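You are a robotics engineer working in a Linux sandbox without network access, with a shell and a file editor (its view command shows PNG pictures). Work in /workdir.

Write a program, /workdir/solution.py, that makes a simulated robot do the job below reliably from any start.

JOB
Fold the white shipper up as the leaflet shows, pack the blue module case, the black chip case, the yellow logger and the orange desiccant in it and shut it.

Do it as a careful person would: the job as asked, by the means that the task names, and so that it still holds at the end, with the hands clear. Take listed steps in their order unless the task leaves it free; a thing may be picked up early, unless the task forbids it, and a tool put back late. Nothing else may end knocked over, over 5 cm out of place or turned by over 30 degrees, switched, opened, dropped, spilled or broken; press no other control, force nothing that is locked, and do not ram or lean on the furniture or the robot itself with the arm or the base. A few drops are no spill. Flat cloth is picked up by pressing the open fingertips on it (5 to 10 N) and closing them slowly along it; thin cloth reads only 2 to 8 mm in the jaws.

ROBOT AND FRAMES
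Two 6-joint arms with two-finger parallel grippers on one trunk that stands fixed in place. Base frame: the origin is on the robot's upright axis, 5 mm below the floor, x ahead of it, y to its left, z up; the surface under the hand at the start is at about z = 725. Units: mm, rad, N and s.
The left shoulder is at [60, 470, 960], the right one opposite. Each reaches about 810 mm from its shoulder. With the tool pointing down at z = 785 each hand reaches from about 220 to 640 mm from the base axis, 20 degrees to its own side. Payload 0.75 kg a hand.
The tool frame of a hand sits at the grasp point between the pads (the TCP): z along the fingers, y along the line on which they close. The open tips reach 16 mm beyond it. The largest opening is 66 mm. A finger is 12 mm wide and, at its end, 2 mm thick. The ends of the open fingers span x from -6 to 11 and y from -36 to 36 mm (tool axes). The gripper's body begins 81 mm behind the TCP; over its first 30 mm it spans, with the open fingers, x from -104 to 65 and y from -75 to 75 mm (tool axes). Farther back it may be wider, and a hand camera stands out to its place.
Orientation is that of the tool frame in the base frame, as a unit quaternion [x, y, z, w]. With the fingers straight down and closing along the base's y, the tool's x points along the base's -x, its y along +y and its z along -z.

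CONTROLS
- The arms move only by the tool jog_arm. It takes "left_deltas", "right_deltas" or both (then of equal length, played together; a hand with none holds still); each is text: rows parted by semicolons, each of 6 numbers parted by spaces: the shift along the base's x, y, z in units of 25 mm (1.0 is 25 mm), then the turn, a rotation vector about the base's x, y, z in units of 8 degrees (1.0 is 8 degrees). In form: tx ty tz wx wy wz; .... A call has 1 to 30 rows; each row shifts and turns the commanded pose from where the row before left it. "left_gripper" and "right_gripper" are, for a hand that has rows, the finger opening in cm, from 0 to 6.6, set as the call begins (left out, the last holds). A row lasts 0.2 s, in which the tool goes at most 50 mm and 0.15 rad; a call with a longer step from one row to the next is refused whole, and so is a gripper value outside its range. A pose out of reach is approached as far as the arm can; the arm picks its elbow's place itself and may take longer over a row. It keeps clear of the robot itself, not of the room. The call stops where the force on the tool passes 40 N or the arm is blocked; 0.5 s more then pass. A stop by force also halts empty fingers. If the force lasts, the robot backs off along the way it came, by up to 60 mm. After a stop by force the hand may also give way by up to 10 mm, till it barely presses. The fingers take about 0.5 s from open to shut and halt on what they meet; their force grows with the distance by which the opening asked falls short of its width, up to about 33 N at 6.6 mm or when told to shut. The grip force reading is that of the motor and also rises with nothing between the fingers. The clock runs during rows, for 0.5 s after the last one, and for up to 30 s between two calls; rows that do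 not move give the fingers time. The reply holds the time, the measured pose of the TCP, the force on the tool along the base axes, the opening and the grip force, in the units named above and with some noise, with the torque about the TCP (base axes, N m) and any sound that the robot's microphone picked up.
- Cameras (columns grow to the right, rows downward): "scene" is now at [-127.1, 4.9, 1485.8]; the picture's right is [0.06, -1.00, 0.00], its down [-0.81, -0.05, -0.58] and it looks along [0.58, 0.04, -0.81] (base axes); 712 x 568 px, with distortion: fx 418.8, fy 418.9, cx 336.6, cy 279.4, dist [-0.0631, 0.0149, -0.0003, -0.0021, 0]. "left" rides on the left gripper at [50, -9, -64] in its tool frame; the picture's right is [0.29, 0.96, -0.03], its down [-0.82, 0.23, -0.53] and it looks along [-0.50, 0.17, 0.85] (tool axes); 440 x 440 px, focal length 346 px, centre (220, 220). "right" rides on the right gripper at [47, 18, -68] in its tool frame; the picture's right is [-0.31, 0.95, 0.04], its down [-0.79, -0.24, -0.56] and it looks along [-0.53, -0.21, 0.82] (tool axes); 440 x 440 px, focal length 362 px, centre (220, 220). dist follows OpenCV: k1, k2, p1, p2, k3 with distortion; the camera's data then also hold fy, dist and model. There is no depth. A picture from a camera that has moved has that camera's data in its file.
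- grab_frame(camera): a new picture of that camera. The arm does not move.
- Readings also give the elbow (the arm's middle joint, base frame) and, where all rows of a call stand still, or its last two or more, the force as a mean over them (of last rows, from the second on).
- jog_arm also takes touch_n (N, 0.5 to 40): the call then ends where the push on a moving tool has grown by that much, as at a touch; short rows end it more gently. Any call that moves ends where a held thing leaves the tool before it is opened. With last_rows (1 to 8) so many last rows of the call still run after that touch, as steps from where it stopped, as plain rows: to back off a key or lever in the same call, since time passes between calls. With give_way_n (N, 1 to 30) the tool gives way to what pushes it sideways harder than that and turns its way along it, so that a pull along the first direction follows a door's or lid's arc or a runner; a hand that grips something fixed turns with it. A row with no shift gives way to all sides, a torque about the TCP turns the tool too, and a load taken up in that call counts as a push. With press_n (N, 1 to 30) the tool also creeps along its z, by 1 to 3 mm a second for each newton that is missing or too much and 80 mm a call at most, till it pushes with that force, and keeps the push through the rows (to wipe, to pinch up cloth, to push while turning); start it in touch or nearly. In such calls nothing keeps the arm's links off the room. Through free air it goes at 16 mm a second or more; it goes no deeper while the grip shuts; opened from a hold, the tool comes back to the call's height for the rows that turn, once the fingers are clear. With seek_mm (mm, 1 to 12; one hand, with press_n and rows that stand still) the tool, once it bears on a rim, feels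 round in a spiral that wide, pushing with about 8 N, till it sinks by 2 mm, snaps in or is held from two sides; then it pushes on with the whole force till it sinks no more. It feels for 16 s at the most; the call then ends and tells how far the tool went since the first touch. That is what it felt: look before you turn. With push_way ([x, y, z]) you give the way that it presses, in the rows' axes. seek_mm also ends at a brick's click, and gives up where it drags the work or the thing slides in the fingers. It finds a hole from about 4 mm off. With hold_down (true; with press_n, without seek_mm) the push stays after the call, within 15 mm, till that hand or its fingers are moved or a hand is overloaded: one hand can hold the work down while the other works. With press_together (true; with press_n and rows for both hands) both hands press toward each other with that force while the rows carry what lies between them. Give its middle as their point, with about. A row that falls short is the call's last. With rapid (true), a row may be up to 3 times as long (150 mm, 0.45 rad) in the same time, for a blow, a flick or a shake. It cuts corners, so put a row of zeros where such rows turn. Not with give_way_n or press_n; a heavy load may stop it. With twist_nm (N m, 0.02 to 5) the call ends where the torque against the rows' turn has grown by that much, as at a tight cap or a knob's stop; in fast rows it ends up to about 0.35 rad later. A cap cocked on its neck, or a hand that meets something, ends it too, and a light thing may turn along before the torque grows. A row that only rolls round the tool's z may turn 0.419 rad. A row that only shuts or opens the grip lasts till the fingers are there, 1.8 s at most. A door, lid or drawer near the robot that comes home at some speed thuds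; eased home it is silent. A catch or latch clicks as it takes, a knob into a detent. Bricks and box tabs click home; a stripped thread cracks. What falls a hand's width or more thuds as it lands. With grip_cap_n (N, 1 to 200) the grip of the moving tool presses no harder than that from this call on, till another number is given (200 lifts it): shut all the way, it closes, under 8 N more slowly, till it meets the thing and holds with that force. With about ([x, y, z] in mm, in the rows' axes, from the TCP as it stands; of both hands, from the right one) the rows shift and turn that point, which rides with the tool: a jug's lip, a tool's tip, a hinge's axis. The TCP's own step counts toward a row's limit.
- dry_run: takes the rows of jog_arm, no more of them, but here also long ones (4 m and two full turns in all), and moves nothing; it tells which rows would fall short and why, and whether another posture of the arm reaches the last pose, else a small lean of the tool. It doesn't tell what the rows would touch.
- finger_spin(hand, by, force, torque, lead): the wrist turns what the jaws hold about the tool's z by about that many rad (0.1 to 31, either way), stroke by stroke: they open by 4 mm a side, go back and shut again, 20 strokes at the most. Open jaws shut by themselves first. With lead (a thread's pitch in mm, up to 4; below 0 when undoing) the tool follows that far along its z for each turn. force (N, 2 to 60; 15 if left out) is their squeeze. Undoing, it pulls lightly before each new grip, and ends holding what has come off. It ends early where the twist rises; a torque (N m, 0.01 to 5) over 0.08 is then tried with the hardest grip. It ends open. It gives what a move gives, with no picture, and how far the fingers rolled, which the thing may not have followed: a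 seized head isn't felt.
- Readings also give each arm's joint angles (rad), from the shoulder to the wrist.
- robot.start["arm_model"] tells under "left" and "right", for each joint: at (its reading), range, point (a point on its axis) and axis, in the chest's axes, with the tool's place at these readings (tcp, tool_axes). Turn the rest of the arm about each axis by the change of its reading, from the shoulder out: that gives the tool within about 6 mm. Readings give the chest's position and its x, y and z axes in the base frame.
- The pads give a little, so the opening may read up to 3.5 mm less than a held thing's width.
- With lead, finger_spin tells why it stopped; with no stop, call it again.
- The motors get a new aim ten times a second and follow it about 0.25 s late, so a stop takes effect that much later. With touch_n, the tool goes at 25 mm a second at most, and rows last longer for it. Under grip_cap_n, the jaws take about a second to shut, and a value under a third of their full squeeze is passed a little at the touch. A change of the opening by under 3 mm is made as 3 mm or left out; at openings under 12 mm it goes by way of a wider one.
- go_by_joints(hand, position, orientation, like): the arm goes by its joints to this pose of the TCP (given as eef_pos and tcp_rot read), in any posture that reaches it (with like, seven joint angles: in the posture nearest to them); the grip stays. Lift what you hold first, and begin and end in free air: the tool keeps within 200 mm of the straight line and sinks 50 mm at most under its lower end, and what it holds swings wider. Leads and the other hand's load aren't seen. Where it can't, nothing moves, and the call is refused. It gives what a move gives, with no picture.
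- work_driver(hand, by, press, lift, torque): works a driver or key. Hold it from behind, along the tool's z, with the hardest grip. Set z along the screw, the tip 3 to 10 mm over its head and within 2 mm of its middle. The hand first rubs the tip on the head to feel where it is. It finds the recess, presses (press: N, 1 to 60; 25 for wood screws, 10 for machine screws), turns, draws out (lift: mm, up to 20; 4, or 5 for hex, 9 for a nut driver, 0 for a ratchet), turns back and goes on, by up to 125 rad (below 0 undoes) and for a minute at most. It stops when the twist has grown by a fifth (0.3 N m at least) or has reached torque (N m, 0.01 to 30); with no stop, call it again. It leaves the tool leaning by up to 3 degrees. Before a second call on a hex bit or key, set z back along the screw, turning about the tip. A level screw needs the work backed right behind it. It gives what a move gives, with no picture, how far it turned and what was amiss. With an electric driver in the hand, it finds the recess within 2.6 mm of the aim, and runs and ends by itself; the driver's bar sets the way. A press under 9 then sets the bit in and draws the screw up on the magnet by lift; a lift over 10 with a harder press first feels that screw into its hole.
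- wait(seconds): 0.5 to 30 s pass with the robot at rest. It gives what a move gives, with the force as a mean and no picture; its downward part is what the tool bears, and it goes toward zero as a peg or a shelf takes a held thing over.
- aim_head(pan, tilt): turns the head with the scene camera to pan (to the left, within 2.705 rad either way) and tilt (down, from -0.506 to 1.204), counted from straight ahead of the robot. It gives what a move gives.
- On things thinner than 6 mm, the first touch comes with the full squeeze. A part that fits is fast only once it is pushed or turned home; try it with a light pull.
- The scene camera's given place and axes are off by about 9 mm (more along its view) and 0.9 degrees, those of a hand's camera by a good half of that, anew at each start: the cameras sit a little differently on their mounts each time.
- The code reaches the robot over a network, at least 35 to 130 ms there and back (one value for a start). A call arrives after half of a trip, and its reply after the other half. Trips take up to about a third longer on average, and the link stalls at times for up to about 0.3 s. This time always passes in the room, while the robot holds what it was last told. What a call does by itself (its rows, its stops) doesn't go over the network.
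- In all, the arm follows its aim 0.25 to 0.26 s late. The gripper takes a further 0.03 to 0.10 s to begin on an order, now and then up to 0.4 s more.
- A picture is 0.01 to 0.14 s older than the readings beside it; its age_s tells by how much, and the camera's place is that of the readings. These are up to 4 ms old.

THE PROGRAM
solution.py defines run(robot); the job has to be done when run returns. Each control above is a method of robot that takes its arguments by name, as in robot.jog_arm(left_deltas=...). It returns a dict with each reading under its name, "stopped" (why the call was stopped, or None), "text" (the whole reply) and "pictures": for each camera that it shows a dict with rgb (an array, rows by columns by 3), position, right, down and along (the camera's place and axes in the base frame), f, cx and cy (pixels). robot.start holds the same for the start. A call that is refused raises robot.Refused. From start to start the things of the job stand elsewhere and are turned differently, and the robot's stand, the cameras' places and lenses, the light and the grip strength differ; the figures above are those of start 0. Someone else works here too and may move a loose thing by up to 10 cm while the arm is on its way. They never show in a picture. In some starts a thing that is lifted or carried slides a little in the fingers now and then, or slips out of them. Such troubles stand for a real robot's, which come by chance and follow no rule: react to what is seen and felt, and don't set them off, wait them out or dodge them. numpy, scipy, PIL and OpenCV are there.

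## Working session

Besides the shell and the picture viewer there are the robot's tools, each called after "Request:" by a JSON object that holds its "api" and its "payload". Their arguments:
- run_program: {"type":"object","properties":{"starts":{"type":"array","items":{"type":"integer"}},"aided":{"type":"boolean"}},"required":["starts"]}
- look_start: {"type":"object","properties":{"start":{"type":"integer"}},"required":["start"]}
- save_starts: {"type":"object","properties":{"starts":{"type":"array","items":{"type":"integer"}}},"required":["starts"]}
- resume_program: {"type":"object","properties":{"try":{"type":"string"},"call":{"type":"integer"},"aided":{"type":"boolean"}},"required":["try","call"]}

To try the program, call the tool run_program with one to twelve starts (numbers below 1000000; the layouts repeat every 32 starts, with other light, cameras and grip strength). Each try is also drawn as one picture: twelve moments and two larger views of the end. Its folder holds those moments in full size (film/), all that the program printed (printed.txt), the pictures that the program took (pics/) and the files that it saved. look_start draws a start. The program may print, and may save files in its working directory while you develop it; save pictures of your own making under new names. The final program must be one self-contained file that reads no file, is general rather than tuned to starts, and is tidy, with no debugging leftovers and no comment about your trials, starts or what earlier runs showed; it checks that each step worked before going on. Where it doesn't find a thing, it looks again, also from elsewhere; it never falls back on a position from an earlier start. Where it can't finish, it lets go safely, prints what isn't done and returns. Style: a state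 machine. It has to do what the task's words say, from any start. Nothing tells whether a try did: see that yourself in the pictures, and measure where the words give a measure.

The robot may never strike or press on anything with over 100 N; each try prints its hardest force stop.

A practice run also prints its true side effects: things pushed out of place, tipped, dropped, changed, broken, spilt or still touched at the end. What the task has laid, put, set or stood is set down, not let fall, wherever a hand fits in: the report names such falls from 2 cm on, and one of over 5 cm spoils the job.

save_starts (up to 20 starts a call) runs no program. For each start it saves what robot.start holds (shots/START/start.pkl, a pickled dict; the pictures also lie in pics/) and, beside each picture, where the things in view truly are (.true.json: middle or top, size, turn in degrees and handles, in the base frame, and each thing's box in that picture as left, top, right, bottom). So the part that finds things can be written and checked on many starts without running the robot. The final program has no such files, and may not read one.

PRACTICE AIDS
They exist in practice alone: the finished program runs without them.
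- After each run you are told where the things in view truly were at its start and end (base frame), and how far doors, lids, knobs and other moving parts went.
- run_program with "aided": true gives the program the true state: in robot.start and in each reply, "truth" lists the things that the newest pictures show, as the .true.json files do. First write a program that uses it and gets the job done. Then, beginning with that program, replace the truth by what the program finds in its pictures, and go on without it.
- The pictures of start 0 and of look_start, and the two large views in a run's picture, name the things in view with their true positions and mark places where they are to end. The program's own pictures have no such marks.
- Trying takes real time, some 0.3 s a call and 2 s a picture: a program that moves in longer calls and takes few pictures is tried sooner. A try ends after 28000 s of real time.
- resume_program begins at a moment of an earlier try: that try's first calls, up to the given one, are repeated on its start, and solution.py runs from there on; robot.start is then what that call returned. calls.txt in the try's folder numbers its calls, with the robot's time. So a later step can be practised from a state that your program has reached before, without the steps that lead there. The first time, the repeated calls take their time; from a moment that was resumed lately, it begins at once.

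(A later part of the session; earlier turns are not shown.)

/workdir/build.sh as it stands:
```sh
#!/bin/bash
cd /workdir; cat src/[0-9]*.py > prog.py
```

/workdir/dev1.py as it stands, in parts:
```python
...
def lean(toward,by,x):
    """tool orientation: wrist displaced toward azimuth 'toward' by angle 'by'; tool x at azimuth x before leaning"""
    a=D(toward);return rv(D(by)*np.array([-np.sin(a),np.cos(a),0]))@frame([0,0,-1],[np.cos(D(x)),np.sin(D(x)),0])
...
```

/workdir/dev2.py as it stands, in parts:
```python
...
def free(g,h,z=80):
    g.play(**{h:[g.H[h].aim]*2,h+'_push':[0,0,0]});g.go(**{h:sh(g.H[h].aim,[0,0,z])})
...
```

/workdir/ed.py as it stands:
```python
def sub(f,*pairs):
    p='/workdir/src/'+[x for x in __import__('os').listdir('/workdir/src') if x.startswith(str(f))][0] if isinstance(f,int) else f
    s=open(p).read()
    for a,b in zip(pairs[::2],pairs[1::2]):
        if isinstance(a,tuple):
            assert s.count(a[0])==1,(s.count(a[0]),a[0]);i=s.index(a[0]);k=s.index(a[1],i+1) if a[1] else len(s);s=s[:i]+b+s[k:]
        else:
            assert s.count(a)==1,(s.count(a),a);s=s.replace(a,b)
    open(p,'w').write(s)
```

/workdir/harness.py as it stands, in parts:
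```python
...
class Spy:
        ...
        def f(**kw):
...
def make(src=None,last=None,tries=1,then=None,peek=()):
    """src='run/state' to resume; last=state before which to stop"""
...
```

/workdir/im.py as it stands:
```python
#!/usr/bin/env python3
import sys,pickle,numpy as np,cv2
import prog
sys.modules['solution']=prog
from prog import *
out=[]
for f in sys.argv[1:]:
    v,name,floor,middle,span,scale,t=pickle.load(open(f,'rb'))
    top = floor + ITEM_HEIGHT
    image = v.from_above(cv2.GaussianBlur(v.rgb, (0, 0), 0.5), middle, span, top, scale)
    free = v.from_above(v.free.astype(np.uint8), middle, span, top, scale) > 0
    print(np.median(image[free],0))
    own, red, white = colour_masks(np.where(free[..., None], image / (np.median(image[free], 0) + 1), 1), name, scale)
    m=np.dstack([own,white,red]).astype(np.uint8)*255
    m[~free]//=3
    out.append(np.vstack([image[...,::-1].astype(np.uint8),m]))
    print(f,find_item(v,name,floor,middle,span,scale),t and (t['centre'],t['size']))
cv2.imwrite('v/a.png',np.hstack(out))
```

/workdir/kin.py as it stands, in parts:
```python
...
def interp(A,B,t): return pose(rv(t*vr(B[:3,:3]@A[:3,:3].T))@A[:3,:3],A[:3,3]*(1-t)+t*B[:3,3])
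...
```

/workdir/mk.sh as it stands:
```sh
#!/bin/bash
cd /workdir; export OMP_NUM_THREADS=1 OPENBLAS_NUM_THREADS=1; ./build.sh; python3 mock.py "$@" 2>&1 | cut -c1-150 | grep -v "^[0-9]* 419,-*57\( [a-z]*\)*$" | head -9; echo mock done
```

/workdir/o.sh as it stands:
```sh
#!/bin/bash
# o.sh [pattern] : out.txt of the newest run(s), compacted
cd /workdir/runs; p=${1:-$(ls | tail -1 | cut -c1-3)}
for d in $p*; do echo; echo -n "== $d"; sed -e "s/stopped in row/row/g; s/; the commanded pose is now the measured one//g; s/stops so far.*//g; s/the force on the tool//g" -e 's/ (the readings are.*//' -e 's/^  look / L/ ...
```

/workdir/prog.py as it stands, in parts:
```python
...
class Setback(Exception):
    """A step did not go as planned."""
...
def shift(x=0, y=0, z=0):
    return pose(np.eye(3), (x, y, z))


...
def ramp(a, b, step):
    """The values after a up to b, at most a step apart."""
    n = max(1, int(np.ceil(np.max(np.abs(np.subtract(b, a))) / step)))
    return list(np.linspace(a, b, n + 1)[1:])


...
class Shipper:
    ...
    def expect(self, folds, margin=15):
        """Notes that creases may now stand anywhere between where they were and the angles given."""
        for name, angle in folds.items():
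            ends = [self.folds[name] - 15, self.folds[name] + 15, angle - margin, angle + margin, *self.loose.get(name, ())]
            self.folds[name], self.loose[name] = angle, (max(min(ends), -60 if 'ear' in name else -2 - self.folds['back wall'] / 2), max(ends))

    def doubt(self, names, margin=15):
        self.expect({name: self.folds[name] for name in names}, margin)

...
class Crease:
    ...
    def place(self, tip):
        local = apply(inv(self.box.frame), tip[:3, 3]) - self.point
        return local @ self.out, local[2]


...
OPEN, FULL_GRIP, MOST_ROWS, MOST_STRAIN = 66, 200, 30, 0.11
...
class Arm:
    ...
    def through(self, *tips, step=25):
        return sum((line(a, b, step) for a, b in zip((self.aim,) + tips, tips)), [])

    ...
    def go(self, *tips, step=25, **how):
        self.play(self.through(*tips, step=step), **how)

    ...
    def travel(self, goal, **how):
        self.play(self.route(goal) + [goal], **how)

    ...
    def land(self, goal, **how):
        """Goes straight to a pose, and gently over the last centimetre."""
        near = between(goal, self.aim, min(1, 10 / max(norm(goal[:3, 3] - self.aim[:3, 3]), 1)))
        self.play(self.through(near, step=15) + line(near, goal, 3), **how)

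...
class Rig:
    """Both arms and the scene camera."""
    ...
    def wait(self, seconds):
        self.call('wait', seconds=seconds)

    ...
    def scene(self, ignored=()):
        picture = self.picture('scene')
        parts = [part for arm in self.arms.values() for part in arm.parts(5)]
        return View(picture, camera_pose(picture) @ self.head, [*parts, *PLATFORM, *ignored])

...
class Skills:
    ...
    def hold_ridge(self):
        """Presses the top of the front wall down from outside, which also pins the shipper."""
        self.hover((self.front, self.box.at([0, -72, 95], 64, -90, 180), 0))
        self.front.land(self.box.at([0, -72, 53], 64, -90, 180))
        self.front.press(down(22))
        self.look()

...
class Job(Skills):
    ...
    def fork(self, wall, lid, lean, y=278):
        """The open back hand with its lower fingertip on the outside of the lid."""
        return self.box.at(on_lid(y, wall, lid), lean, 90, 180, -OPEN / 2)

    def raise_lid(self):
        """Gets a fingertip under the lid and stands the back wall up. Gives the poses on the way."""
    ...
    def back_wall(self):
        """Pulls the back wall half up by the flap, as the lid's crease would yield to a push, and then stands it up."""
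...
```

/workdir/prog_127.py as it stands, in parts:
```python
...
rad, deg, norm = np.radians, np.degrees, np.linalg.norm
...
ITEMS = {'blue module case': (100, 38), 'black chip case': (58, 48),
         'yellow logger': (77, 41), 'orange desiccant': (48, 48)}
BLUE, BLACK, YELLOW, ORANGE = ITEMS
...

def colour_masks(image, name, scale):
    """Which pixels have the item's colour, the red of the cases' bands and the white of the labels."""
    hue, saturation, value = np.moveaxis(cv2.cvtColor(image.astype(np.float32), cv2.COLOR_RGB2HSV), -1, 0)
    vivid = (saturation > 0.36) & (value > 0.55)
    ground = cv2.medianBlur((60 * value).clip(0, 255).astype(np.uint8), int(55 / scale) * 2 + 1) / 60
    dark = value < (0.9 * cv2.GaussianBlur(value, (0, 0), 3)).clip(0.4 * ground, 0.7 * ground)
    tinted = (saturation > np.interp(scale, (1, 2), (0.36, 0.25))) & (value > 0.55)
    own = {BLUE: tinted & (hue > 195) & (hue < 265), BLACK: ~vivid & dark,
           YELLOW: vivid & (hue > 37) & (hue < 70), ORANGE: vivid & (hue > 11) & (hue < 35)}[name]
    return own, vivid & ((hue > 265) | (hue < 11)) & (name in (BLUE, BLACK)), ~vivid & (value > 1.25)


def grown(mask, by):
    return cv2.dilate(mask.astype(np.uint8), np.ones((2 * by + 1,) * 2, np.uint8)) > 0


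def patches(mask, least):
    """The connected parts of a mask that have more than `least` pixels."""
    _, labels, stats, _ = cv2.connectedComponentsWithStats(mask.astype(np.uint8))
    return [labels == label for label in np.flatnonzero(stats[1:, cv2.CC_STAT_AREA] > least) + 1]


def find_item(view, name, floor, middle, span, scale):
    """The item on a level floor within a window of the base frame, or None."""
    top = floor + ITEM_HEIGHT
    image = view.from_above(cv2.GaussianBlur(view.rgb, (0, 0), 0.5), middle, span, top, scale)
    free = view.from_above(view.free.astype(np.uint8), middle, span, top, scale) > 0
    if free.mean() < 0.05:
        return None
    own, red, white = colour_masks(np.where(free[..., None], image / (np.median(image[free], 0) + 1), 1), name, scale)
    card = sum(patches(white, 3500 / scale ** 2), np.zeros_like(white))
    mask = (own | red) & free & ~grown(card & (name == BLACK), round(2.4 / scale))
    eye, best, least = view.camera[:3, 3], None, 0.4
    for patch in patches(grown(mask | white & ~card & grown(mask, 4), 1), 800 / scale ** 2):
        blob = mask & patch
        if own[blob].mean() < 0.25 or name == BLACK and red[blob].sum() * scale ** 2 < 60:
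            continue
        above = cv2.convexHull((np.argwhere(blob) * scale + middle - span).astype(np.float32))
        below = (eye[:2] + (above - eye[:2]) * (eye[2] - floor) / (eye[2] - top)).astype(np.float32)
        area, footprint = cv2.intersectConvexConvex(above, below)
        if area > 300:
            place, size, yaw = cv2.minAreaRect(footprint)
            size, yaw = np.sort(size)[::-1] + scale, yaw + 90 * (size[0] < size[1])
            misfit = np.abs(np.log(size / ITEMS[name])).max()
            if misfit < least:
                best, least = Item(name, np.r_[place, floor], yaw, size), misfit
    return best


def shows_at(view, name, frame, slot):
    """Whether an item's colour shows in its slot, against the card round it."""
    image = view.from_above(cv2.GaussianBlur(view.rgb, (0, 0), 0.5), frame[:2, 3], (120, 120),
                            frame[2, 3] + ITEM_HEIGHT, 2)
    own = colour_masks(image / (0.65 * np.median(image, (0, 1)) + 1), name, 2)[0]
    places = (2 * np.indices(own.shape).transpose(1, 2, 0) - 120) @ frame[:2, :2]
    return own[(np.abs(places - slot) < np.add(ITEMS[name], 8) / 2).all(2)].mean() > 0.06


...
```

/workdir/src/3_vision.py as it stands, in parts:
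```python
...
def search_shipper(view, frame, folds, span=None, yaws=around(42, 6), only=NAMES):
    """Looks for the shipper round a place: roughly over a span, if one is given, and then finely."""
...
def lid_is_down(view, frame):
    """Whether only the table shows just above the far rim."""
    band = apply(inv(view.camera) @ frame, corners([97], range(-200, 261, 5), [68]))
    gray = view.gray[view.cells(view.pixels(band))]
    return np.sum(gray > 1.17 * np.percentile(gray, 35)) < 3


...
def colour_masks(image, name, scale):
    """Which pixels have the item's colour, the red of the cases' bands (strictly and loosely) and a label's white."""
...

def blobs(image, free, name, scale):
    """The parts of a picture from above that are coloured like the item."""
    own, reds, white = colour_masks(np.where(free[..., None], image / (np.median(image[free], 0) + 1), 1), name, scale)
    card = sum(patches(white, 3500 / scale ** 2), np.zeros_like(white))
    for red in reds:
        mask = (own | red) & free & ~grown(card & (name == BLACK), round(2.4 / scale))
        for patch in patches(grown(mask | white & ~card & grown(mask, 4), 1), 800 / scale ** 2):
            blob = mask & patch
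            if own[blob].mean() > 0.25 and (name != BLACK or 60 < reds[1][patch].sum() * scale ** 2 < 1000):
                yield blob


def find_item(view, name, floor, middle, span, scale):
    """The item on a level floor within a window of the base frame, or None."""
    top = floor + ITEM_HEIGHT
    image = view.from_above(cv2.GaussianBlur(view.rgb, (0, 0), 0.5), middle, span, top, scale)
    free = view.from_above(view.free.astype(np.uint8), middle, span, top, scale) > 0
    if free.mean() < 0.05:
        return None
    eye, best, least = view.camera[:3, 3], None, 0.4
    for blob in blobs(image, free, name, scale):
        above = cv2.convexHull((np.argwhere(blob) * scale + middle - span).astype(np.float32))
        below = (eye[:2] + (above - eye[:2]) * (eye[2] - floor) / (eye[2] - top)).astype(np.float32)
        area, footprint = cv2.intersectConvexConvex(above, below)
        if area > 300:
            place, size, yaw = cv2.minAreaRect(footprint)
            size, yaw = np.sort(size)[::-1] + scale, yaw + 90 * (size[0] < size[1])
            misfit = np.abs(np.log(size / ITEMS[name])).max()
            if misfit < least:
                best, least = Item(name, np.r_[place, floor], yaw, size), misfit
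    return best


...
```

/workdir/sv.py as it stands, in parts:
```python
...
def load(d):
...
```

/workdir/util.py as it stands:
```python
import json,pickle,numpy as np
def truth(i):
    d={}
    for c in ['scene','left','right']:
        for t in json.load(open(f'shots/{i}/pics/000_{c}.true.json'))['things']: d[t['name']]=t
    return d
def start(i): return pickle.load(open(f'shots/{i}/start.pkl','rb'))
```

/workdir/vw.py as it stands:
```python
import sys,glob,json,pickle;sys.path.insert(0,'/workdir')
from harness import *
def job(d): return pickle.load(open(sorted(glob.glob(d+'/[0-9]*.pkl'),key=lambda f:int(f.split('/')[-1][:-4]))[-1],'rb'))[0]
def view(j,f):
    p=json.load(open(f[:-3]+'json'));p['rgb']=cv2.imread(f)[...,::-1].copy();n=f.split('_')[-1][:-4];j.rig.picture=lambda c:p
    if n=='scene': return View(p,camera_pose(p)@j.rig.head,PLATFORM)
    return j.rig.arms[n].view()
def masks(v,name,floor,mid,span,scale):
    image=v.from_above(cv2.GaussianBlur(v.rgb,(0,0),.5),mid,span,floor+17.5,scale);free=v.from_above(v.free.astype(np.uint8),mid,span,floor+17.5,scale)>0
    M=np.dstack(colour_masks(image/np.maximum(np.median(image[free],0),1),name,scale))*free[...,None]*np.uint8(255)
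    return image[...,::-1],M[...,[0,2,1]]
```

```bash
cd /workdir && export OMP_NUM_THREADS=1 OPENBLAS_NUM_THREADS=1; cat > t1.py <<'E'
from vw import *
import util,prog
from multiprocessing import Pool
def feats(v,z,m,s,k):
    got=[];B=prog.blobs
    def one(i):
        def b(image,free,name,scale):
            L=list(B(image,free,name,scale));got[:]=[L,np.where(free[...,None],image/(np.median(image[free],0)+1),1)];return L[i:i+1]
        prog.blobs=b
        try: return find_item(v,BLACK,z,m,s,k)
        finally: prog.blobs=B
    one(0)
    for i in range(len(got[0]) if got else 0):
        it=one(i)
        if it:
            L,im=got;hull=np.zeros(L[i].shape,np.uint8);cv2.fillConvexPoly(hull,cv2.convexHull(np.argwhere(L[i])[:,::-1].astype(np.int32)),1);H=hull>0
            own,reds,w=colour_masks(im,BLACK,k);bl=colour_masks(im,BLUE,k)[0]
            yield it,[own[H].mean(),reds[1][H].mean(),bl[H].mean()]
def close(f):
    v,n,z,m,s,k,t=pickle.load(open(f,'rb'))
    return [((n[:3],kk),x) for kk in (k,2) if t for it,x in feats(v,z,m,s,kk) if norm(it.place[:2]-t['centre'][:2])<35]
def shot(i):
    s=util.start(i);t=util.truth(i);p=s['pictures']['scene'];r=Rig(type('R',(),dict(start=s)));r.picture=lambda c:p;v=r.scene();z=t['white shipper']['centre'][2]
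    return [((next((n[:3] for n in ITEMS if norm(it.place[:2]-t[n]['centre'][:2])<50),'???'),'head'),x) for it,x in feats(v,z,(480,0),(290,700),2)]
R={}
with Pool(2) as p:
    for o in p.map(close,sorted(glob.glob('runs/*/item*.pkl')))+p.map(shot,range(32)):
        for k,x in o: R.setdefault(k,[]).append(x)
np.set_printoptions(precision=2)
for k,x in sorted(R.items(),key=str): print(k,len(x),*np.percentile(x,[0,10,50,90,100],axis=0).T)
E
python3 t1.py
```

```text
('bla', 'head') 62 [0.24 0.27 0.32 0.35 0.36] [0.12 0.19 0.21 0.28 0.32] [0.   0.01 0.04 0.07 0.08]
('bla', 0.6) 157 [0.11 0.18 0.26 0.34 0.38] [0.12 0.15 0.17 0.18 0.19] [0.01 0.03 0.05 0.06 0.07]
('bla', 2) 146 [0.19 0.25 0.38 0.42 0.46] [0.01 0.14 0.15 0.17 0.18] [0.04 0.05 0.06 0.07 0.1 ]
('blu', 0.6) 24 [0.06 0.08 0.14 0.16 0.16] [0.13 0.15 0.16 0.21 0.22] [0.21 0.27 0.29 0.32 0.35]
('blu', 2) 42 [0.1  0.11 0.14 0.23 0.25] [0.07 0.09 0.12 0.14 0.17] [0.19 0.22 0.28 0.33 0.34]
('ora', 0.6) 1 [0.08 0.08 0.08 0.08 0.08] [0.23 0.23 0.23 0.23 0.23] [0. 0. 0. 0. 0.]
('ora', 2) 16 [0.03 0.06 0.09 0.12 0.28] [0.08 0.11 0.18 0.25 0.26] [0. 0. 0. 0. 0.]
```

```bash
cd /workdir && export OMP_NUM_THREADS=1 OPENBLAS_NUM_THREADS=1; python3 - <<'E'
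from ed import sub
sub(3,("def colour_masks(","    hue, saturation"),'''def colour_masks(image, scale):
    """Which pixels have the colour of each item, the red of the cases' bands and the white of the labels."""
''',("    own = {BLUE: tinted","\n\ndef grown"),
'''    return {BLUE: tinted & (hue > 195) & (hue < 265), BLACK: ~vivid & dark,
            YELLOW: vivid & (hue > 33) & (hue < 70), ORANGE: vivid & (hue > 8) & (hue < 33),
            'red': vivid & ((hue > 265) | (hue < 10)), 'white': ~vivid & (value > 1.25)}
''',("def blobs(","\n\ndef find_item"),
'''def blobs(image, free, name, scale):
    """The parts of a picture from above that are coloured like the item. A case's band may look orange."""
    masks = colour_masks(np.where(free[..., None], image / (np.median(image[free], 0) + 1), 1), scale)
    own, white, warm = masks[name], masks['white'], masks['red'] | masks[ORANGE]
    card = sum(patches(white, 3500 / scale ** 2), np.zeros_like(white))

    def like_black_case(blob):
        hull = cv2.convexHull(cv2.findNonZero(blob.astype(np.uint8)))
        whole = cv2.fillConvexPoly(np.zeros(blob.shape, np.uint8), hull, 1) > 0
        return 0.03 < warm[whole].mean() < 0.4 and masks[BLUE][whole].mean() < 0.15

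    for band in (masks['red'], warm) if name in (BLUE, BLACK) else (own,):
        mask = (own | band) & free & ~grown(card & (name == BLACK), round(2.4 / scale))
        for patch in patches(grown(mask | white & ~card & grown(mask, 4), 1), 800 / scale ** 2):
            blob = mask & patch
            if own[blob].mean() > 0.25 and (name != BLACK or like_black_case(blob)):
                yield blob
''',"+ 1), name, 2)[0]","+ 1), 2)[name]")
E
./build.sh; ./ei.py; cat > t1.py <<'E'
from vw import *
import prog_127 as old
from multiprocessing import Pool
def close(f):
    v,n,z,m,s,k,t=pickle.load(open(f,'rb'));bad=[]
    for o in ITEMS if t else ():
        for kk in (k,2):
            it=find_item(v,o,z,m,s,kk);hit=bool(it) and norm(it.place[:2]-t['centre'][:2])<30
            if hit!=(o==n): bad.append((f[5:-4],n[:3],o[:3],kk))
    return bad
def look(f):
    v,b,*_=pickle.load(open(f,'rb'));o=[]
    if b.loose or v.free.mean()<.5: return o
    for n in ITEMS:
        a,c=[g(v,n,b.floor,(480,0),(290,700),2) for g in (old.find_item,find_item)]
        if bool(a)!=bool(c) or a and norm(a.place-c.place)>20: o.append((f[5:8]+f[14:-12],n[:3],*[x and tuple((x.place[:2]/30).round().astype(int).tolist()) for x in (a,c)]))
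    return o
with Pool(2) as p:
    bad=sum(p.map(close,sorted(glob.glob('runs/*/item*.pkl'))),[]);print(len(bad),bad[:12])
    c=Counter(sum(p.map(look,[f for f in sorted(glob.glob('runs/*/look*.pkl')) if f[5:8]>='105']),[]));print(len(c),Counter((k[1],bool(k[2]),bool(k[3])) for k in c.elements()));print(*c.most_common(14),sep='\n')
E
python3 t1.py
```

```text
shot 32 1 8:ora?
close 243 6 087_start1/item391:blu[  6.   0. -10.   1.] 119_start91/item061:blu[11.  1. -1.  2.] 119_start91/item074:bla[12.  0.  2.  4.] 121_start91/item524:blu[12.  1. -1.  2.] 121_start91/item550:bla[11.  1. -2.  6.] 127_start117/item062:bla[ 2. 87. -4.  3.]
look 3844 137
10 [('111_start17/item063', 'bla', 'bla', 2), ('116_start38/item531', 'blu', 'blu', 2), ('116_start49/item063', 'bla', 'bla', 2), ('117_start49/item063', 'bla', 'bla', 2), ('119_start79/item062', 'bla', 'bla', 2), ('119_start79/item109', 'bla', 'bla', 2), ('119_start79/item129', 'bla', 'bla', 2), ('119_start79/item149', 'bla', 'bla', 2), ('127_start109/item566', 'yel', 'bla', 2), ('127_start118/item092', 'ora', 'bla', 2)]
1 Counter({('ora', True, False): 1})
(('127112', 'ora', (11, -1), None), 1)
```

```bash
cd /workdir && export OMP_NUM_THREADS=1 OPENBLAS_NUM_THREADS=1; python3 - <<'E'
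from ed import sub
sub(3,'''    """The parts of a picture from above that are coloured like the item. A case's band may look orange."""''',
'''    """The parts of a picture from above that are coloured like the item, each with a measure of doubt.

    A case's band may look orange. Taking only true red for it is in doubt, but parts it from the desiccant."""''',
"for band in (masks['red'], warm) if name in (BLUE, BLACK) else (own,):","for band, doubt in [(warm, 0), (masks['red'], 0.15)] if name in (BLUE, BLACK) else [(own, 0)]:",
"yield blob\n","yield blob, doubt\n","for blob in blobs(","for blob, doubt in blobs(","misfit = np.abs(np.log(size / ITEMS[name])).max()","misfit = np.abs(np.log(size / ITEMS[name])).max() + doubt")
sub('/workdir/im.py',"for f in sys.argv[1:]:\n    v,name,floor,middle,span,scale,t=pickle.load(open(f,'rb'))","for f in sys.argv[1:]:\n    f,*o=f.split(':');v,name,floor,middle,span,scale,t=pickle.load(open(f,'rb'))\n    if o: name,scale=eval(o[0]),float(o[1])",
"own, red, white = colour_masks(np.where(free[..., None], image / (np.median(image[free], 0) + 1), 1), name, scale)","M=colour_masks(np.where(free[..., None], image / (np.median(image[free], 0) + 1), 1), scale);own,red,white=M[name],M['red']|M[ORANGE],M['white']",
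"out.append(np.vstack([image[...,::-1].astype(np.uint8),m]))","out.append(cv2.resize(np.hstack([image[...,::-1].astype(np.uint8),m]),(560,280),interpolation=cv2.INTER_AREA))")
E
./build.sh; ./ei.py | cut -c1-60,250-400; ./im.py runs/127_start109/item566.pkl:BLACK:2 runs/127_start118/item092.pkl:BLACK:2 | cut -c1-220
```

```text
shot 32 1 8:ora?
close 243 5 087_start1/item391:blu[  6.   0. -10.   1.] 119_
look 3844 137
[82. 86. 77.]
runs/127_start109/item566.pkl Item(name='black chip case', place=array([332.2668457 , 401.77227783, 715.52779363]), yaw=29.538766860961914, size=array([82.40919495, 42.77505112])) ([335.0, 401.0, 726.0], [74.0, 39.0, 19.
[85. 91. 79.]
runs/127_start118/item092.pkl None ([252.0, 133.0, 722.0], [46.0, 46.0, 19.0])
```

View /workdir/v/a.png

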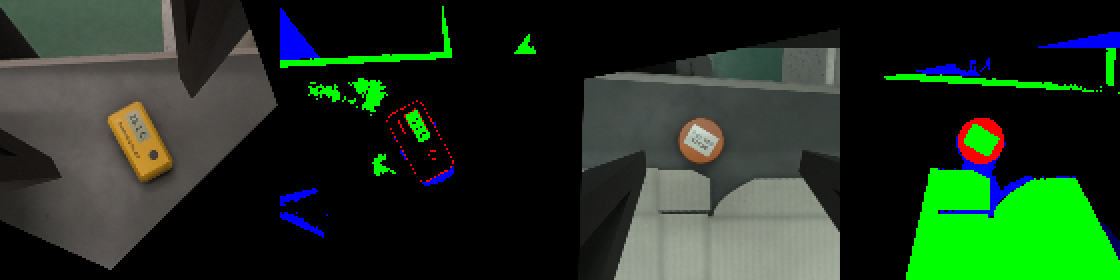

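```bash
cd /workdir && export OMP_NUM_THREADS=1 OPENBLAS_NUM_THREADS=1; python3 - <<'E'
from ed import sub
sub(3,"masks[BLUE][whole].mean() < 0.15","(masks[BLUE] | masks[YELLOW])[whole].mean() < 0.15")
E
./build.sh; python3 t1.py | cut -c1-700; for s in 100 105 108 109 112 116 117 118; do echo "== $s" $(awk '/ sides/&&!f{f=1} / ears/{exit} f' runs/127_start$s/out.txt | grep -v '!!' | grep look | sed 's/ [fn][fb]e=[-0-9/]*//g;s/  look [0-9]*/|/' | tr -d '\n'); done; for s in 100 105 108 109 112 116 117 118; do echo "== $s" $(awk '/ back_wall/&&!f{f=1} / pack/{exit} f' runs/127_start$s/out.txt | grep -v '!!' | grep look | sed 's/  look [0-9]*/|/' | tr -d '\n'); done
```

```text
8 [('111_start17/item063', 'bla', 'bla', 2), ('116_start38/item531', 'blu', 'blu', 2), ('116_start49/item063', 'bla', 'bla', 2), ('117_start49/item063', 'bla', 'bla', 2), ('119_start79/item062', 'bla', 'bla', 2), ('119_start79/item109', 'bla', 'bla', 2), ('119_start79/item129', 'bla', 'bla', 2), ('119_start79/item149', 'bla', 'bla', 2)]
2 Counter({('bla', True, False): 1, ('ora', True, False): 1})
(('127108', 'bla', (12, 2), None), 1)
(('127112', 'ora', (11, -1), None), 1)
== 100 | fs=12 ns=13/14| fs=25 ns=31/32| fs=86 ns=82/79| ns=99/94
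== 105 | fs=14 ns=25/26| ns=93/88| fs=28| fs=85
== 108 | fs=18 ns=21/22| fs=94 ns=92/88
== 109 | fs=20 ns=24/25| fs=85 ns=80/77| ns=100/94
== 112 | fs=20 ns=18/19| fs=86| ns=23/24| ns=91/88
== 116 | fs=8 ns=5/6| fs=15 ns=15/16| fs=86| ns=24/24| fs=86| ns=92/88
== 117 | fs=9 ns=3/4| fs=13 ns=6| fs=84| ns=8| ns=28| ns=95/91
== 118 | fs=8 ns=9/10| fs=14 ns=32/34| ns=44/46| fs=85 ns=94/90
== 100 | f=24/28| fbe=87 nbe=87| bw=18/20 l=1 f=28| bw=31 l=-1| bw=31 l=-1 f=-4/-4 fw=46 nw=47| bw=33 l=3 f=2/0 fw=92 nw=91| bw=25 l=4 f=81/61| f=81/61 ns=94
== 105 | f=33/38| fbe=87 nbe=86| bw=18/20 l=2 f=36| bw=22 l=9| bw=26 l=-3 f=-3/-4 fw=42 nw=48| bw=21 l=2 f=1/0 fw=87 nw=97| bw=18 l=3 f=61/62| ns=95 nw=97/89| ns=95 nw=97/89| ns=95 nw=97/89
== 108 | f=33/38| fbe=89 nbe=87/87| bw=17/19 l=3/-0 f=36| bw=20 l=11| bw=25 l=-1 f=-4/-4 fw=43 nw=47| bw=20 l=2 f=4/0 fw=98 nw=98| fw=98/99 nw=98/89| fw=98/99 nw=98/89| bw=17 l=4 f=60/61| ns=94 nw=98/89
== 109 | wt=90/80 iw=90/99 f=16/16| wt=90/80 iw=90/99 f=24/30| wt=90/80 iw=90/99 fbe=87 nbe=83| wt=90/80 ns=94 nbe=90| bw=16/18 l=2/-1 f=26| bw=29 l=1| bw=30 l=-1 f=-3/-4 fw=42 nw=47| bw=31 l=4 f=1/0 fw=83 nw=99| bw=23 l=3 f=61/61| ns=95 nw=99/90
== 112 | wt=90/82 f=30/35| wt=90/82 fbe=87 nbe=87| bw=18/20 l=2 f=33| bw=30 l=-0| bw=30 l=0 f=-5/-4 fw=44 nw=46| bw=31 l=4 f=2/0 fw=85 nw=98| bw=23 l=4 f=85/61| f=85/61 ns=92 nw=98/89| f=85/61 fs=90 nw=98/89
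== 116 | f=12/12| f=25/29| fbe=85 nbe=88| fs=90 fbe=99| bw=18/19 l=1/-1 f=28| bw=31 l=-0| bw=31 l=-0 f=-4/-3 fw=43 nw=47| bw=31 l=4 f=1/0 fw=87 nw=92| 0.84 bw=23 l=4 f=78/62| 0.84 f=78/62 ns=90
== 117 | wt=90/81 f=20/23| wt=90/81 fbe=83 nbe=88| fs=89 fbe=98| bw=17/18 l=1/-1 f=22| bw=29 l=1| bw=30 l=-1 f=-4/-4 fw=43 nw=45| bw=29 l=5 f=1/0 fw=85 nw=92| fw=85/90| nw=92/92| bw=21 l=6 f=86/61| 0.82 f=92/61 ns=93
== 118 | f=14/12| f=24/28| fbe=88 nbe=87/87| bw=17/19 l=1/-1 f=25| bw=30 l=1| bw=32 l=-3 f=-5/-3 fw=45 nw=47| bw=28 l=0 f=2/0 fw=91 nw=90| nw=90/89| nw=90/89| 0.83 bw=27 l=-1 f=61/61| ns=93| fs=89
```

```bash
cd /workdir && export OMP_NUM_THREADS=1 OPENBLAS_NUM_THREADS=1; python3 - <<'E'
from ed import sub
sub(7,("        self.hold_ridge()\n        self.raise_lid()\n        back.play","        back.go(self.fork(90, 64, 35, 200)"),
'''        self.hold_ridge()
        if box.folds['lid'] < 30:
            self.raise_lid()
            start = 90, 15, 43
        else:
            start = box.folds['back wall'] - 12, min(box.folds['lid'], 60), 43
            back.travel(self.fork(*start), grip=OPEN)
        box.expect({'back wall': 55, 'lid': 45}, margin=40)
        back.play([self.fork(*a) for a in ramp(start, (90, 50, 35), 3) + ramp((90, 50, 35), (90, 64, 35), 2)])
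''',
'''        if not lid_is_down(view, search_shipper(view, box.frame, box.folds)):
''','''        if not lid_is_down(view, search_shipper(view, box.frame, box.folds)):
            box.expect({'back wall': 50, 'lid': 55, 'flap': 70}, margin=30)
''',
"        except Setback as setback:\n","        except (Setback, ValueError, cv2.error) as setback:\n")
E
sed -n '/^def lid_is_down/,/^def /p' src/3_vision.py; ./mk.sh 1 10; cat > solution.py <<'E'
import sys; sys.path.insert(0,'/workdir')
import harness,prog
from prog import *
play=Rig.play;n=[0]
def play2(s,*m,cap=None):
    if len(m)==2 and m[0].push is not None and m[1].push is not None and not n[0]:
        n[0]=1;s.wait(12);raise Setback('test')
    play(s,*m,cap=cap)
Rig.play=play2
run=harness.make('127_start105/535',None,4)
E
```

```text
def lid_is_down(view, frame):
    """Whether only the table shows just above the far rim."""
    band = apply(inv(view.camera) @ frame, corners([97], range(-200, 261, 5), [68]))
    gray = view.gray[view.cells(view.pixels(band))]
    return np.sum(gray > 1.17 * np.percentile(gray, 35)) < 3


def settle(view, seen, edges, spread, reaches):
mock done
```

Request:
{"api": "resume_program", "payload": {"try": "127_start105", "call": 535, "aided": true}}

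```text
start 105: the program ran to its end; ended at 1444 s after 72 calls; force stops 0; side effects: none; picture: runs/128_start105/film.png
truly, at the start (base frame, mm): white shipper middle [411.0, -48.0, 721.0], turned 2.0 degrees; blue module case middle [406.0, 456.0, 728.0], turned 25.0 degrees; white shipper inside top [411.0, -47.0, 722.0], turned 2.0 degrees; black chip case middle [479.0, -404.0, 728.0], turned 137.0 degrees; yellow logger middle [465.0, 384.0, 728.0], turned 12.0 degrees; orange desiccant middle [338.0, -381.0, 728.0], turned 18.0 degrees; white shipper lid middle [403.0, 169.0, 721.0], turned to 0.0 degrees (shut 90.0, open 0.0); white shipper left lid wing middle [287.0, 168.0, 721.0], turned to 0.0 degrees (shut 90.0, open 0.0); white shipper lid flap middle [400.0, 270.0, 721.0], turned to 0.0 degrees (shut 90.0, open 0.0); white shipper back wall middle [407.0, 63.0, 721.0], turned to -0.0 degrees (shut 90.0, open 0.0); white shipper right lid wing middle [519.0, 176.0, 721.0], turned to 0.0 degrees (shut 90.0, open 0.0); white shipper wall top middle [416.0, -187.0, 721.0], turned to -0.0 degrees (shut 90.0, open 0.0); white shipper inner wall middle [417.0, -215.0, 721.0], turned to -0.0 degrees (shut 90.0, open 0.0); white shipper front wall middle [415.0, -159.0, 721.0], turned to -0.0 degrees (shut 90.0, open 0.0); white shipper left back ear middle [281.0, 58.0, 721.0], turned to 0.0 degrees (shut 90.0, open 0.0); white shipper left front ear middle [289.0, -165.0, 721.0], turned to -0.0 degrees (shut 90.0, open 0.0)
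truly, at the end (base frame, mm): 
truly, parts that move: white shipper lid turns from 90 (shut) to 0 (open) degrees: 0 at the start, -9.1 to 93.8 on the way, 93.5 at the end; white shipper left lid wing turns from 90 (shut) to 0 (open) degrees: 0 at the start, 0 to 149.3 on the way, 88.9 at the end; white shipper lid flap turns from 90 (shut) to 0 (open) degrees: 0 at the start, -18.2 to 121.8 on the way, 86.2 at the end; white shipper back wall turns from 90 (shut) to 0 (open) degrees: -0 at the start, -0.3 to 90.5 on the way, 87.5 at the end; white shipper right lid wing turns from 90 (shut) to 0 (open) degrees: 0 at the start, 0 to 150.4 on the way, 89.9 at the end; white shipper wall top turns from 90 (shut) to 0 (open) degrees: -0 at the start, -0 to 90.8 on the way, 90.4 at the end; white shipper inner wall turns from 90 (shut) to 0 (open) degrees: -0 at the start, -0 to 117.1 on the way, 88.7 at the end; white shipper front wall turns from 90 (shut) to 0 (open) degrees: -0 at the start, -0.1 to 93.3 on the way, 89.4 at the end
```

```bash
cd /workdir && ./o.sh | cut -c1-300
```

```text
== 128_start105
535 shut: |  SETBACK 554 test [shut, 1920, play2, 7]
557 recover: | L571 bw=99 l=79/35 f=86/64
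571 clear:
571 square: | L582 bw=99/48 l=79/35 f=86/64 fs=90
582 shut:
607 None:
```

```bash
cd /workdir && export OMP_NUM_THREADS=1 OPENBLAS_NUM_THREADS=1; python3 - <<'E'
from ed import sub
sub(7,("        if box.folds['lid'] < 30:\n","        back.go(self.fork(90, 64, 35, 200)"),
'''        upright = (90, 15, 43) if box.folds['lid'] < 30 else (90, 47, 35)
        self.raise_lid(upright)
        box.expect({'back wall': 50, 'lid': 35}, margin=40)
        back.play(self.forking(upright, (90, 50, 35)) + self.forking((90, 50, 35), (90, 64, 35), step=2))
''',("    def raise_lid(self)","    def back_wall(self)"),
'''    def forking(self, *stages, step=3):
        """The path through stages, each being the angles of the back wall, the lid and the hand's lean."""
        return [self.fork(*angles) for a, b in zip(stages, stages[1:]) for angles in ramp(a, b, step)]

    def raise_lid(self, upright):
        """Gets a fingertip under the lid and stands the back wall up."""
        arm, wall, lid = self.back, self.box.folds['back wall'], self.box.folds['lid']
        start = (np.clip(wall + 0.77 * lid - 5, 0.6, 28), 0, np.interp(wall, (0, 30), (52, 60)))
        under = (max(20, start[0]), 1, 59)
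        arm.travel(shift(z=70) @ self.fork(*start, 370), grip=OPEN)
        arm.land(self.fork(*start, 370))
        self.box.expect({'back wall': 30, 'lid': 4})
        arm.play(arm.through(self.fork(*start, 320), self.fork(*under, 316), self.fork(*under), step=10)
                 + self.forking(under, (40, 10, 60), upright, step=2.5))

''',"            self.raise_lid()\n","            self.raise_lid((90, 15, 43))\n",
"            arm.play([self.fork(*a) for a in ramp((90, 15, 43), (40, 10, 60), 3) + ramp((40, 10, 60), (20, 1, 58), 3)])\n",
"            arm.play(self.forking((90, 15, 43), (40, 10, 60), (20, 1, 58)))\n")
E
./mk.sh 1 10; awk 'length>120{print FILENAME": "FNR": "length}' src/*.py; python3 -m pyflakes prog.py 2>&1 | head; cat src/1_kin.py
```

```text
mock done
src/2_model.py: 155: 124
src/2_model.py: 156: 143
src/4_motion.py: 164: 122
src/7_job.py: 386: 124
python3.13: No module named pyflakes
"""Folds the white shipper, packs four things into it and shuts it.

Lengths are in mm. Angles of folds and of the hand's lean are in degrees, joint angles in rad.
"""
import itertools
import re
from collections import Counter, namedtuple
from contextlib import contextmanager, suppress
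from functools import partial
from copy import copy

import cv2
import numpy as np
from scipy.ndimage import map_coordinates, maximum_filter1d
from scipy.optimize import brentq, least_squares
from scipy.spatial.transform import Rotation

rad, deg, norm = np.radians, np.degrees, np.linalg.norm


class Setback(Exception):
    """A step did not go as planned."""


class OutOfReach(Setback):
    """A hand cannot take a pose."""


# ---------------------------------------------------------------- geometry

def sin(a):
    return np.sin(rad(a))


def cos(a):
    return np.cos(rad(a))


def unit(v):
    return v / np.maximum(norm(v, axis=-1, keepdims=True), 1e-9)


def turn(vector):
    return Rotation.from_rotvec(vector).as_matrix()


def turn_between(a, b):
    return Rotation.from_matrix(b[:3, :3] @ a[:3, :3].T).as_rotvec()


def ry(a):
    c, s = np.cos(a), np.sin(a)
    return np.array([[c, 0, s], [0, 1, 0], [-s, 0, c]])


def rz(a):
    c, s = np.cos(a), np.sin(a)
    return np.array([[c, -s, 0], [s, c, 0], [0, 0, 1]])


def pose(axes, place):
    out = np.eye(4)
    out[:3, :3], out[:3, 3] = axes, place
    return out


def shift(x=0, y=0, z=0):
    return pose(np.eye(3), (x, y, z))


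def nudge(six):
    return pose(turn(six[3:]), six[:3])


def inv(a):
    return pose(a[:3, :3].T, -a[:3, :3].T @ a[:3, 3])


def apply(a, points):
    return np.asarray(points, float) @ a[:3, :3].T + a[:3, 3]


def between(a, b, t):
    return pose(turn(t * turn_between(a, b)) @ a[:3, :3], a[:3, 3] + t * (b[:3, 3] - a[:3, 3]))


def line(a, b, step, angle=0.11):
    """The poses after a up to b, at most a step and an angle apart."""
    n = int(np.ceil(max(1, norm(b[:3, 3] - a[:3, 3]) / step, norm(turn_between(a, b)) / angle)))
    return [between(a, b, (i + 1) / n) for i in range(n)]


def ramp(a, b, step):
    """The values after a up to b, at most a step apart."""
    n = max(1, int(np.ceil(np.max(np.abs(np.subtract(b, a))) / step)))
    return list(np.linspace(a, b, n + 1)[1:])


def tool(place, lean, toward, heading):
    """A pose of the fingertips: the wrist leans toward an azimuth, the tool's x has a heading."""
    down = rz(rad(heading)) @ np.diag([1, -1, -1])
    return pose(turn(rad(lean) * np.array([-sin(toward), cos(toward), 0])) @ down, place)


def corners(*spans):
    return np.array(list(itertools.product(*spans)), float)


# ---------------------------------------------------------------- the arms

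SIDE = {'left': 1, 'right': -1}
UPPER_ARM, CRANK, FOREARM, HAND = 305.85, 0.1959, 300.0, 215.7
TIP = shift(z=16)
LOW = np.array([-3.054, -1.815, 0.035, -3.054, -1.832, -3.054])
HIGH = np.array([3.054, 1.2217, 3.106, 3.054, 2.199, 3.054])
FINGER = np.vstack([corners([-2, 9], [0, 2], [0]), corners([-26, 17], [4, 23], [-51]),
                    corners([-32, 20], [5, 26], [-80])])
HAND_PARTS = [corners([-38, 16], [-75, 75], [-115, -88]), corners([15, 65], [-28, 28], [-110, -78]),
              corners([-42, 25], [-25, 25], [-236, -100]), corners([-106, -40], [-25, 25], [-165, -110])]
TABLE_RIM = [corners([150, 315], [y, y + 150], [722]) for y in range(-600, 600, 150)]
PLATFORM = [corners([120, 176], [y, y + 150], [795, 835]) for y in range(-600, 600, 150)]
Flaws = namedtuple('Flaws', 'root joints seat', defaults=(np.eye(4), np.zeros(6), np.eye(4)))


def shoulder(name):
    return np.array([60.0, 470 * SIDE[name], 960])


def chain(name, q):
    """A point on each joint's axis, the axes and the pose of the fingertips."""
    s, root = -SIDE[name], shoulder(name)
    swing = rz(s * q[0])
    fore = swing @ ry(q[1] + q[2])
    rolled = fore @ rz(s * q[3])
    axes = rolled @ ry(q[4]) @ rz(s * q[5])
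    elbow = root + swing @ ry(q[1] + CRANK)[:, 2] * UPPER_ARM
    wrist = elbow + fore[:, 2] * FOREARM
    return (np.array([root, root, elbow, wrist, wrist, wrist]),
            np.array([[0, 0, s], swing[:, 1], swing[:, 1], s * fore[:, 2], rolled[:, 1], s * axes[:, 2]]),
            pose(axes, wrist + HAND * axes[:, 2]))


def forward(name, q):
    return chain(name, q)[2]


def backward(name, tip):
    """The joint angles for a pose of the fingertips, or None beyond the arm's reach."""
    s, d = -SIDE[name], tip[:3, 3] - HAND * tip[:3, 2] - shoulder(name)
    c = (d @ d - UPPER_ARM ** 2 - FOREARM ** 2) / (2 * UPPER_ARM * FOREARM)
    if abs(c) > 1:
        return None
    bend, swing = np.arccos(c), np.arctan2(d[1], d[0])
    pitch = np.arctan2(norm(d[:2]), d[2]) - np.arctan2(FOREARM * np.sin(bend), UPPER_ARM + FOREARM * c)
    m = (rz(swing) @ ry(pitch + bend)).T @ tip[:3, :3]
    return np.array([s * swing, pitch - CRANK, bend + CRANK, s * np.arctan2(m[1, 2], m[0, 2]),
                     np.arccos(np.clip(m[2, 2], -1, 1)), s * np.arctan2(m[2, 1], -m[2, 0])])


def weight_torques(points, axes, tip):
    """What the arm's own weight asks of each joint, in N m."""
    root, elbow, wrist = points[1:4]
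    masses = [(1, 0.79, root + 0.7 * (elbow - root)), (2, 0.32, elbow + 0.35 * (wrist - elbow)),
              (3, 0.41, elbow + 0.84 * (wrist - elbow)), (4, 0.115, apply(tip, [0, 0, -169])),
              (5, 0.705, apply(tip, [-20, 0, -109]))]
    torques = np.zeros(6)
    for link, mass, centre in masses:
        torques[:link + 1] += (np.cross(centre - points, [0, 0, -9.81e-3 * mass]) * axes).sum(1)[:link + 1]
    return torques


def hand_parts(width):
    """The corners of convex pieces that enclose a hand, the fingers first."""
    return [(FINGER + [0, width / 2, 0]) * [1, s, 1] for s in (1, -1)] + HAND_PARTS


def padded(part, by):
    return (part[:, None] + corners(*[[-by, by]] * 3)).reshape(-1, 3)


def hand_gap(tip, width, points, load=()):
    """About how far a hand, with the boxes that it holds, stays from the nearest of the points."""
    p = apply(inv(tip), points)
    x, y, z = p[:, 0], np.abs(p[:, 1]) - width / 2, p[:, 2]
    fingers = np.max([z, -88 - z, -y, 0.9 * y + 0.41 * z - 1, x + 0.19 * z - 9, 0.35 * z - 0.93 * x - 1], 0)
    boxes = [np.maximum(part.min(0) - p, p - part.max(0)).max(1) for part in [*HAND_PARTS, *load]]
    return np.min([fingers, *boxes])
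```

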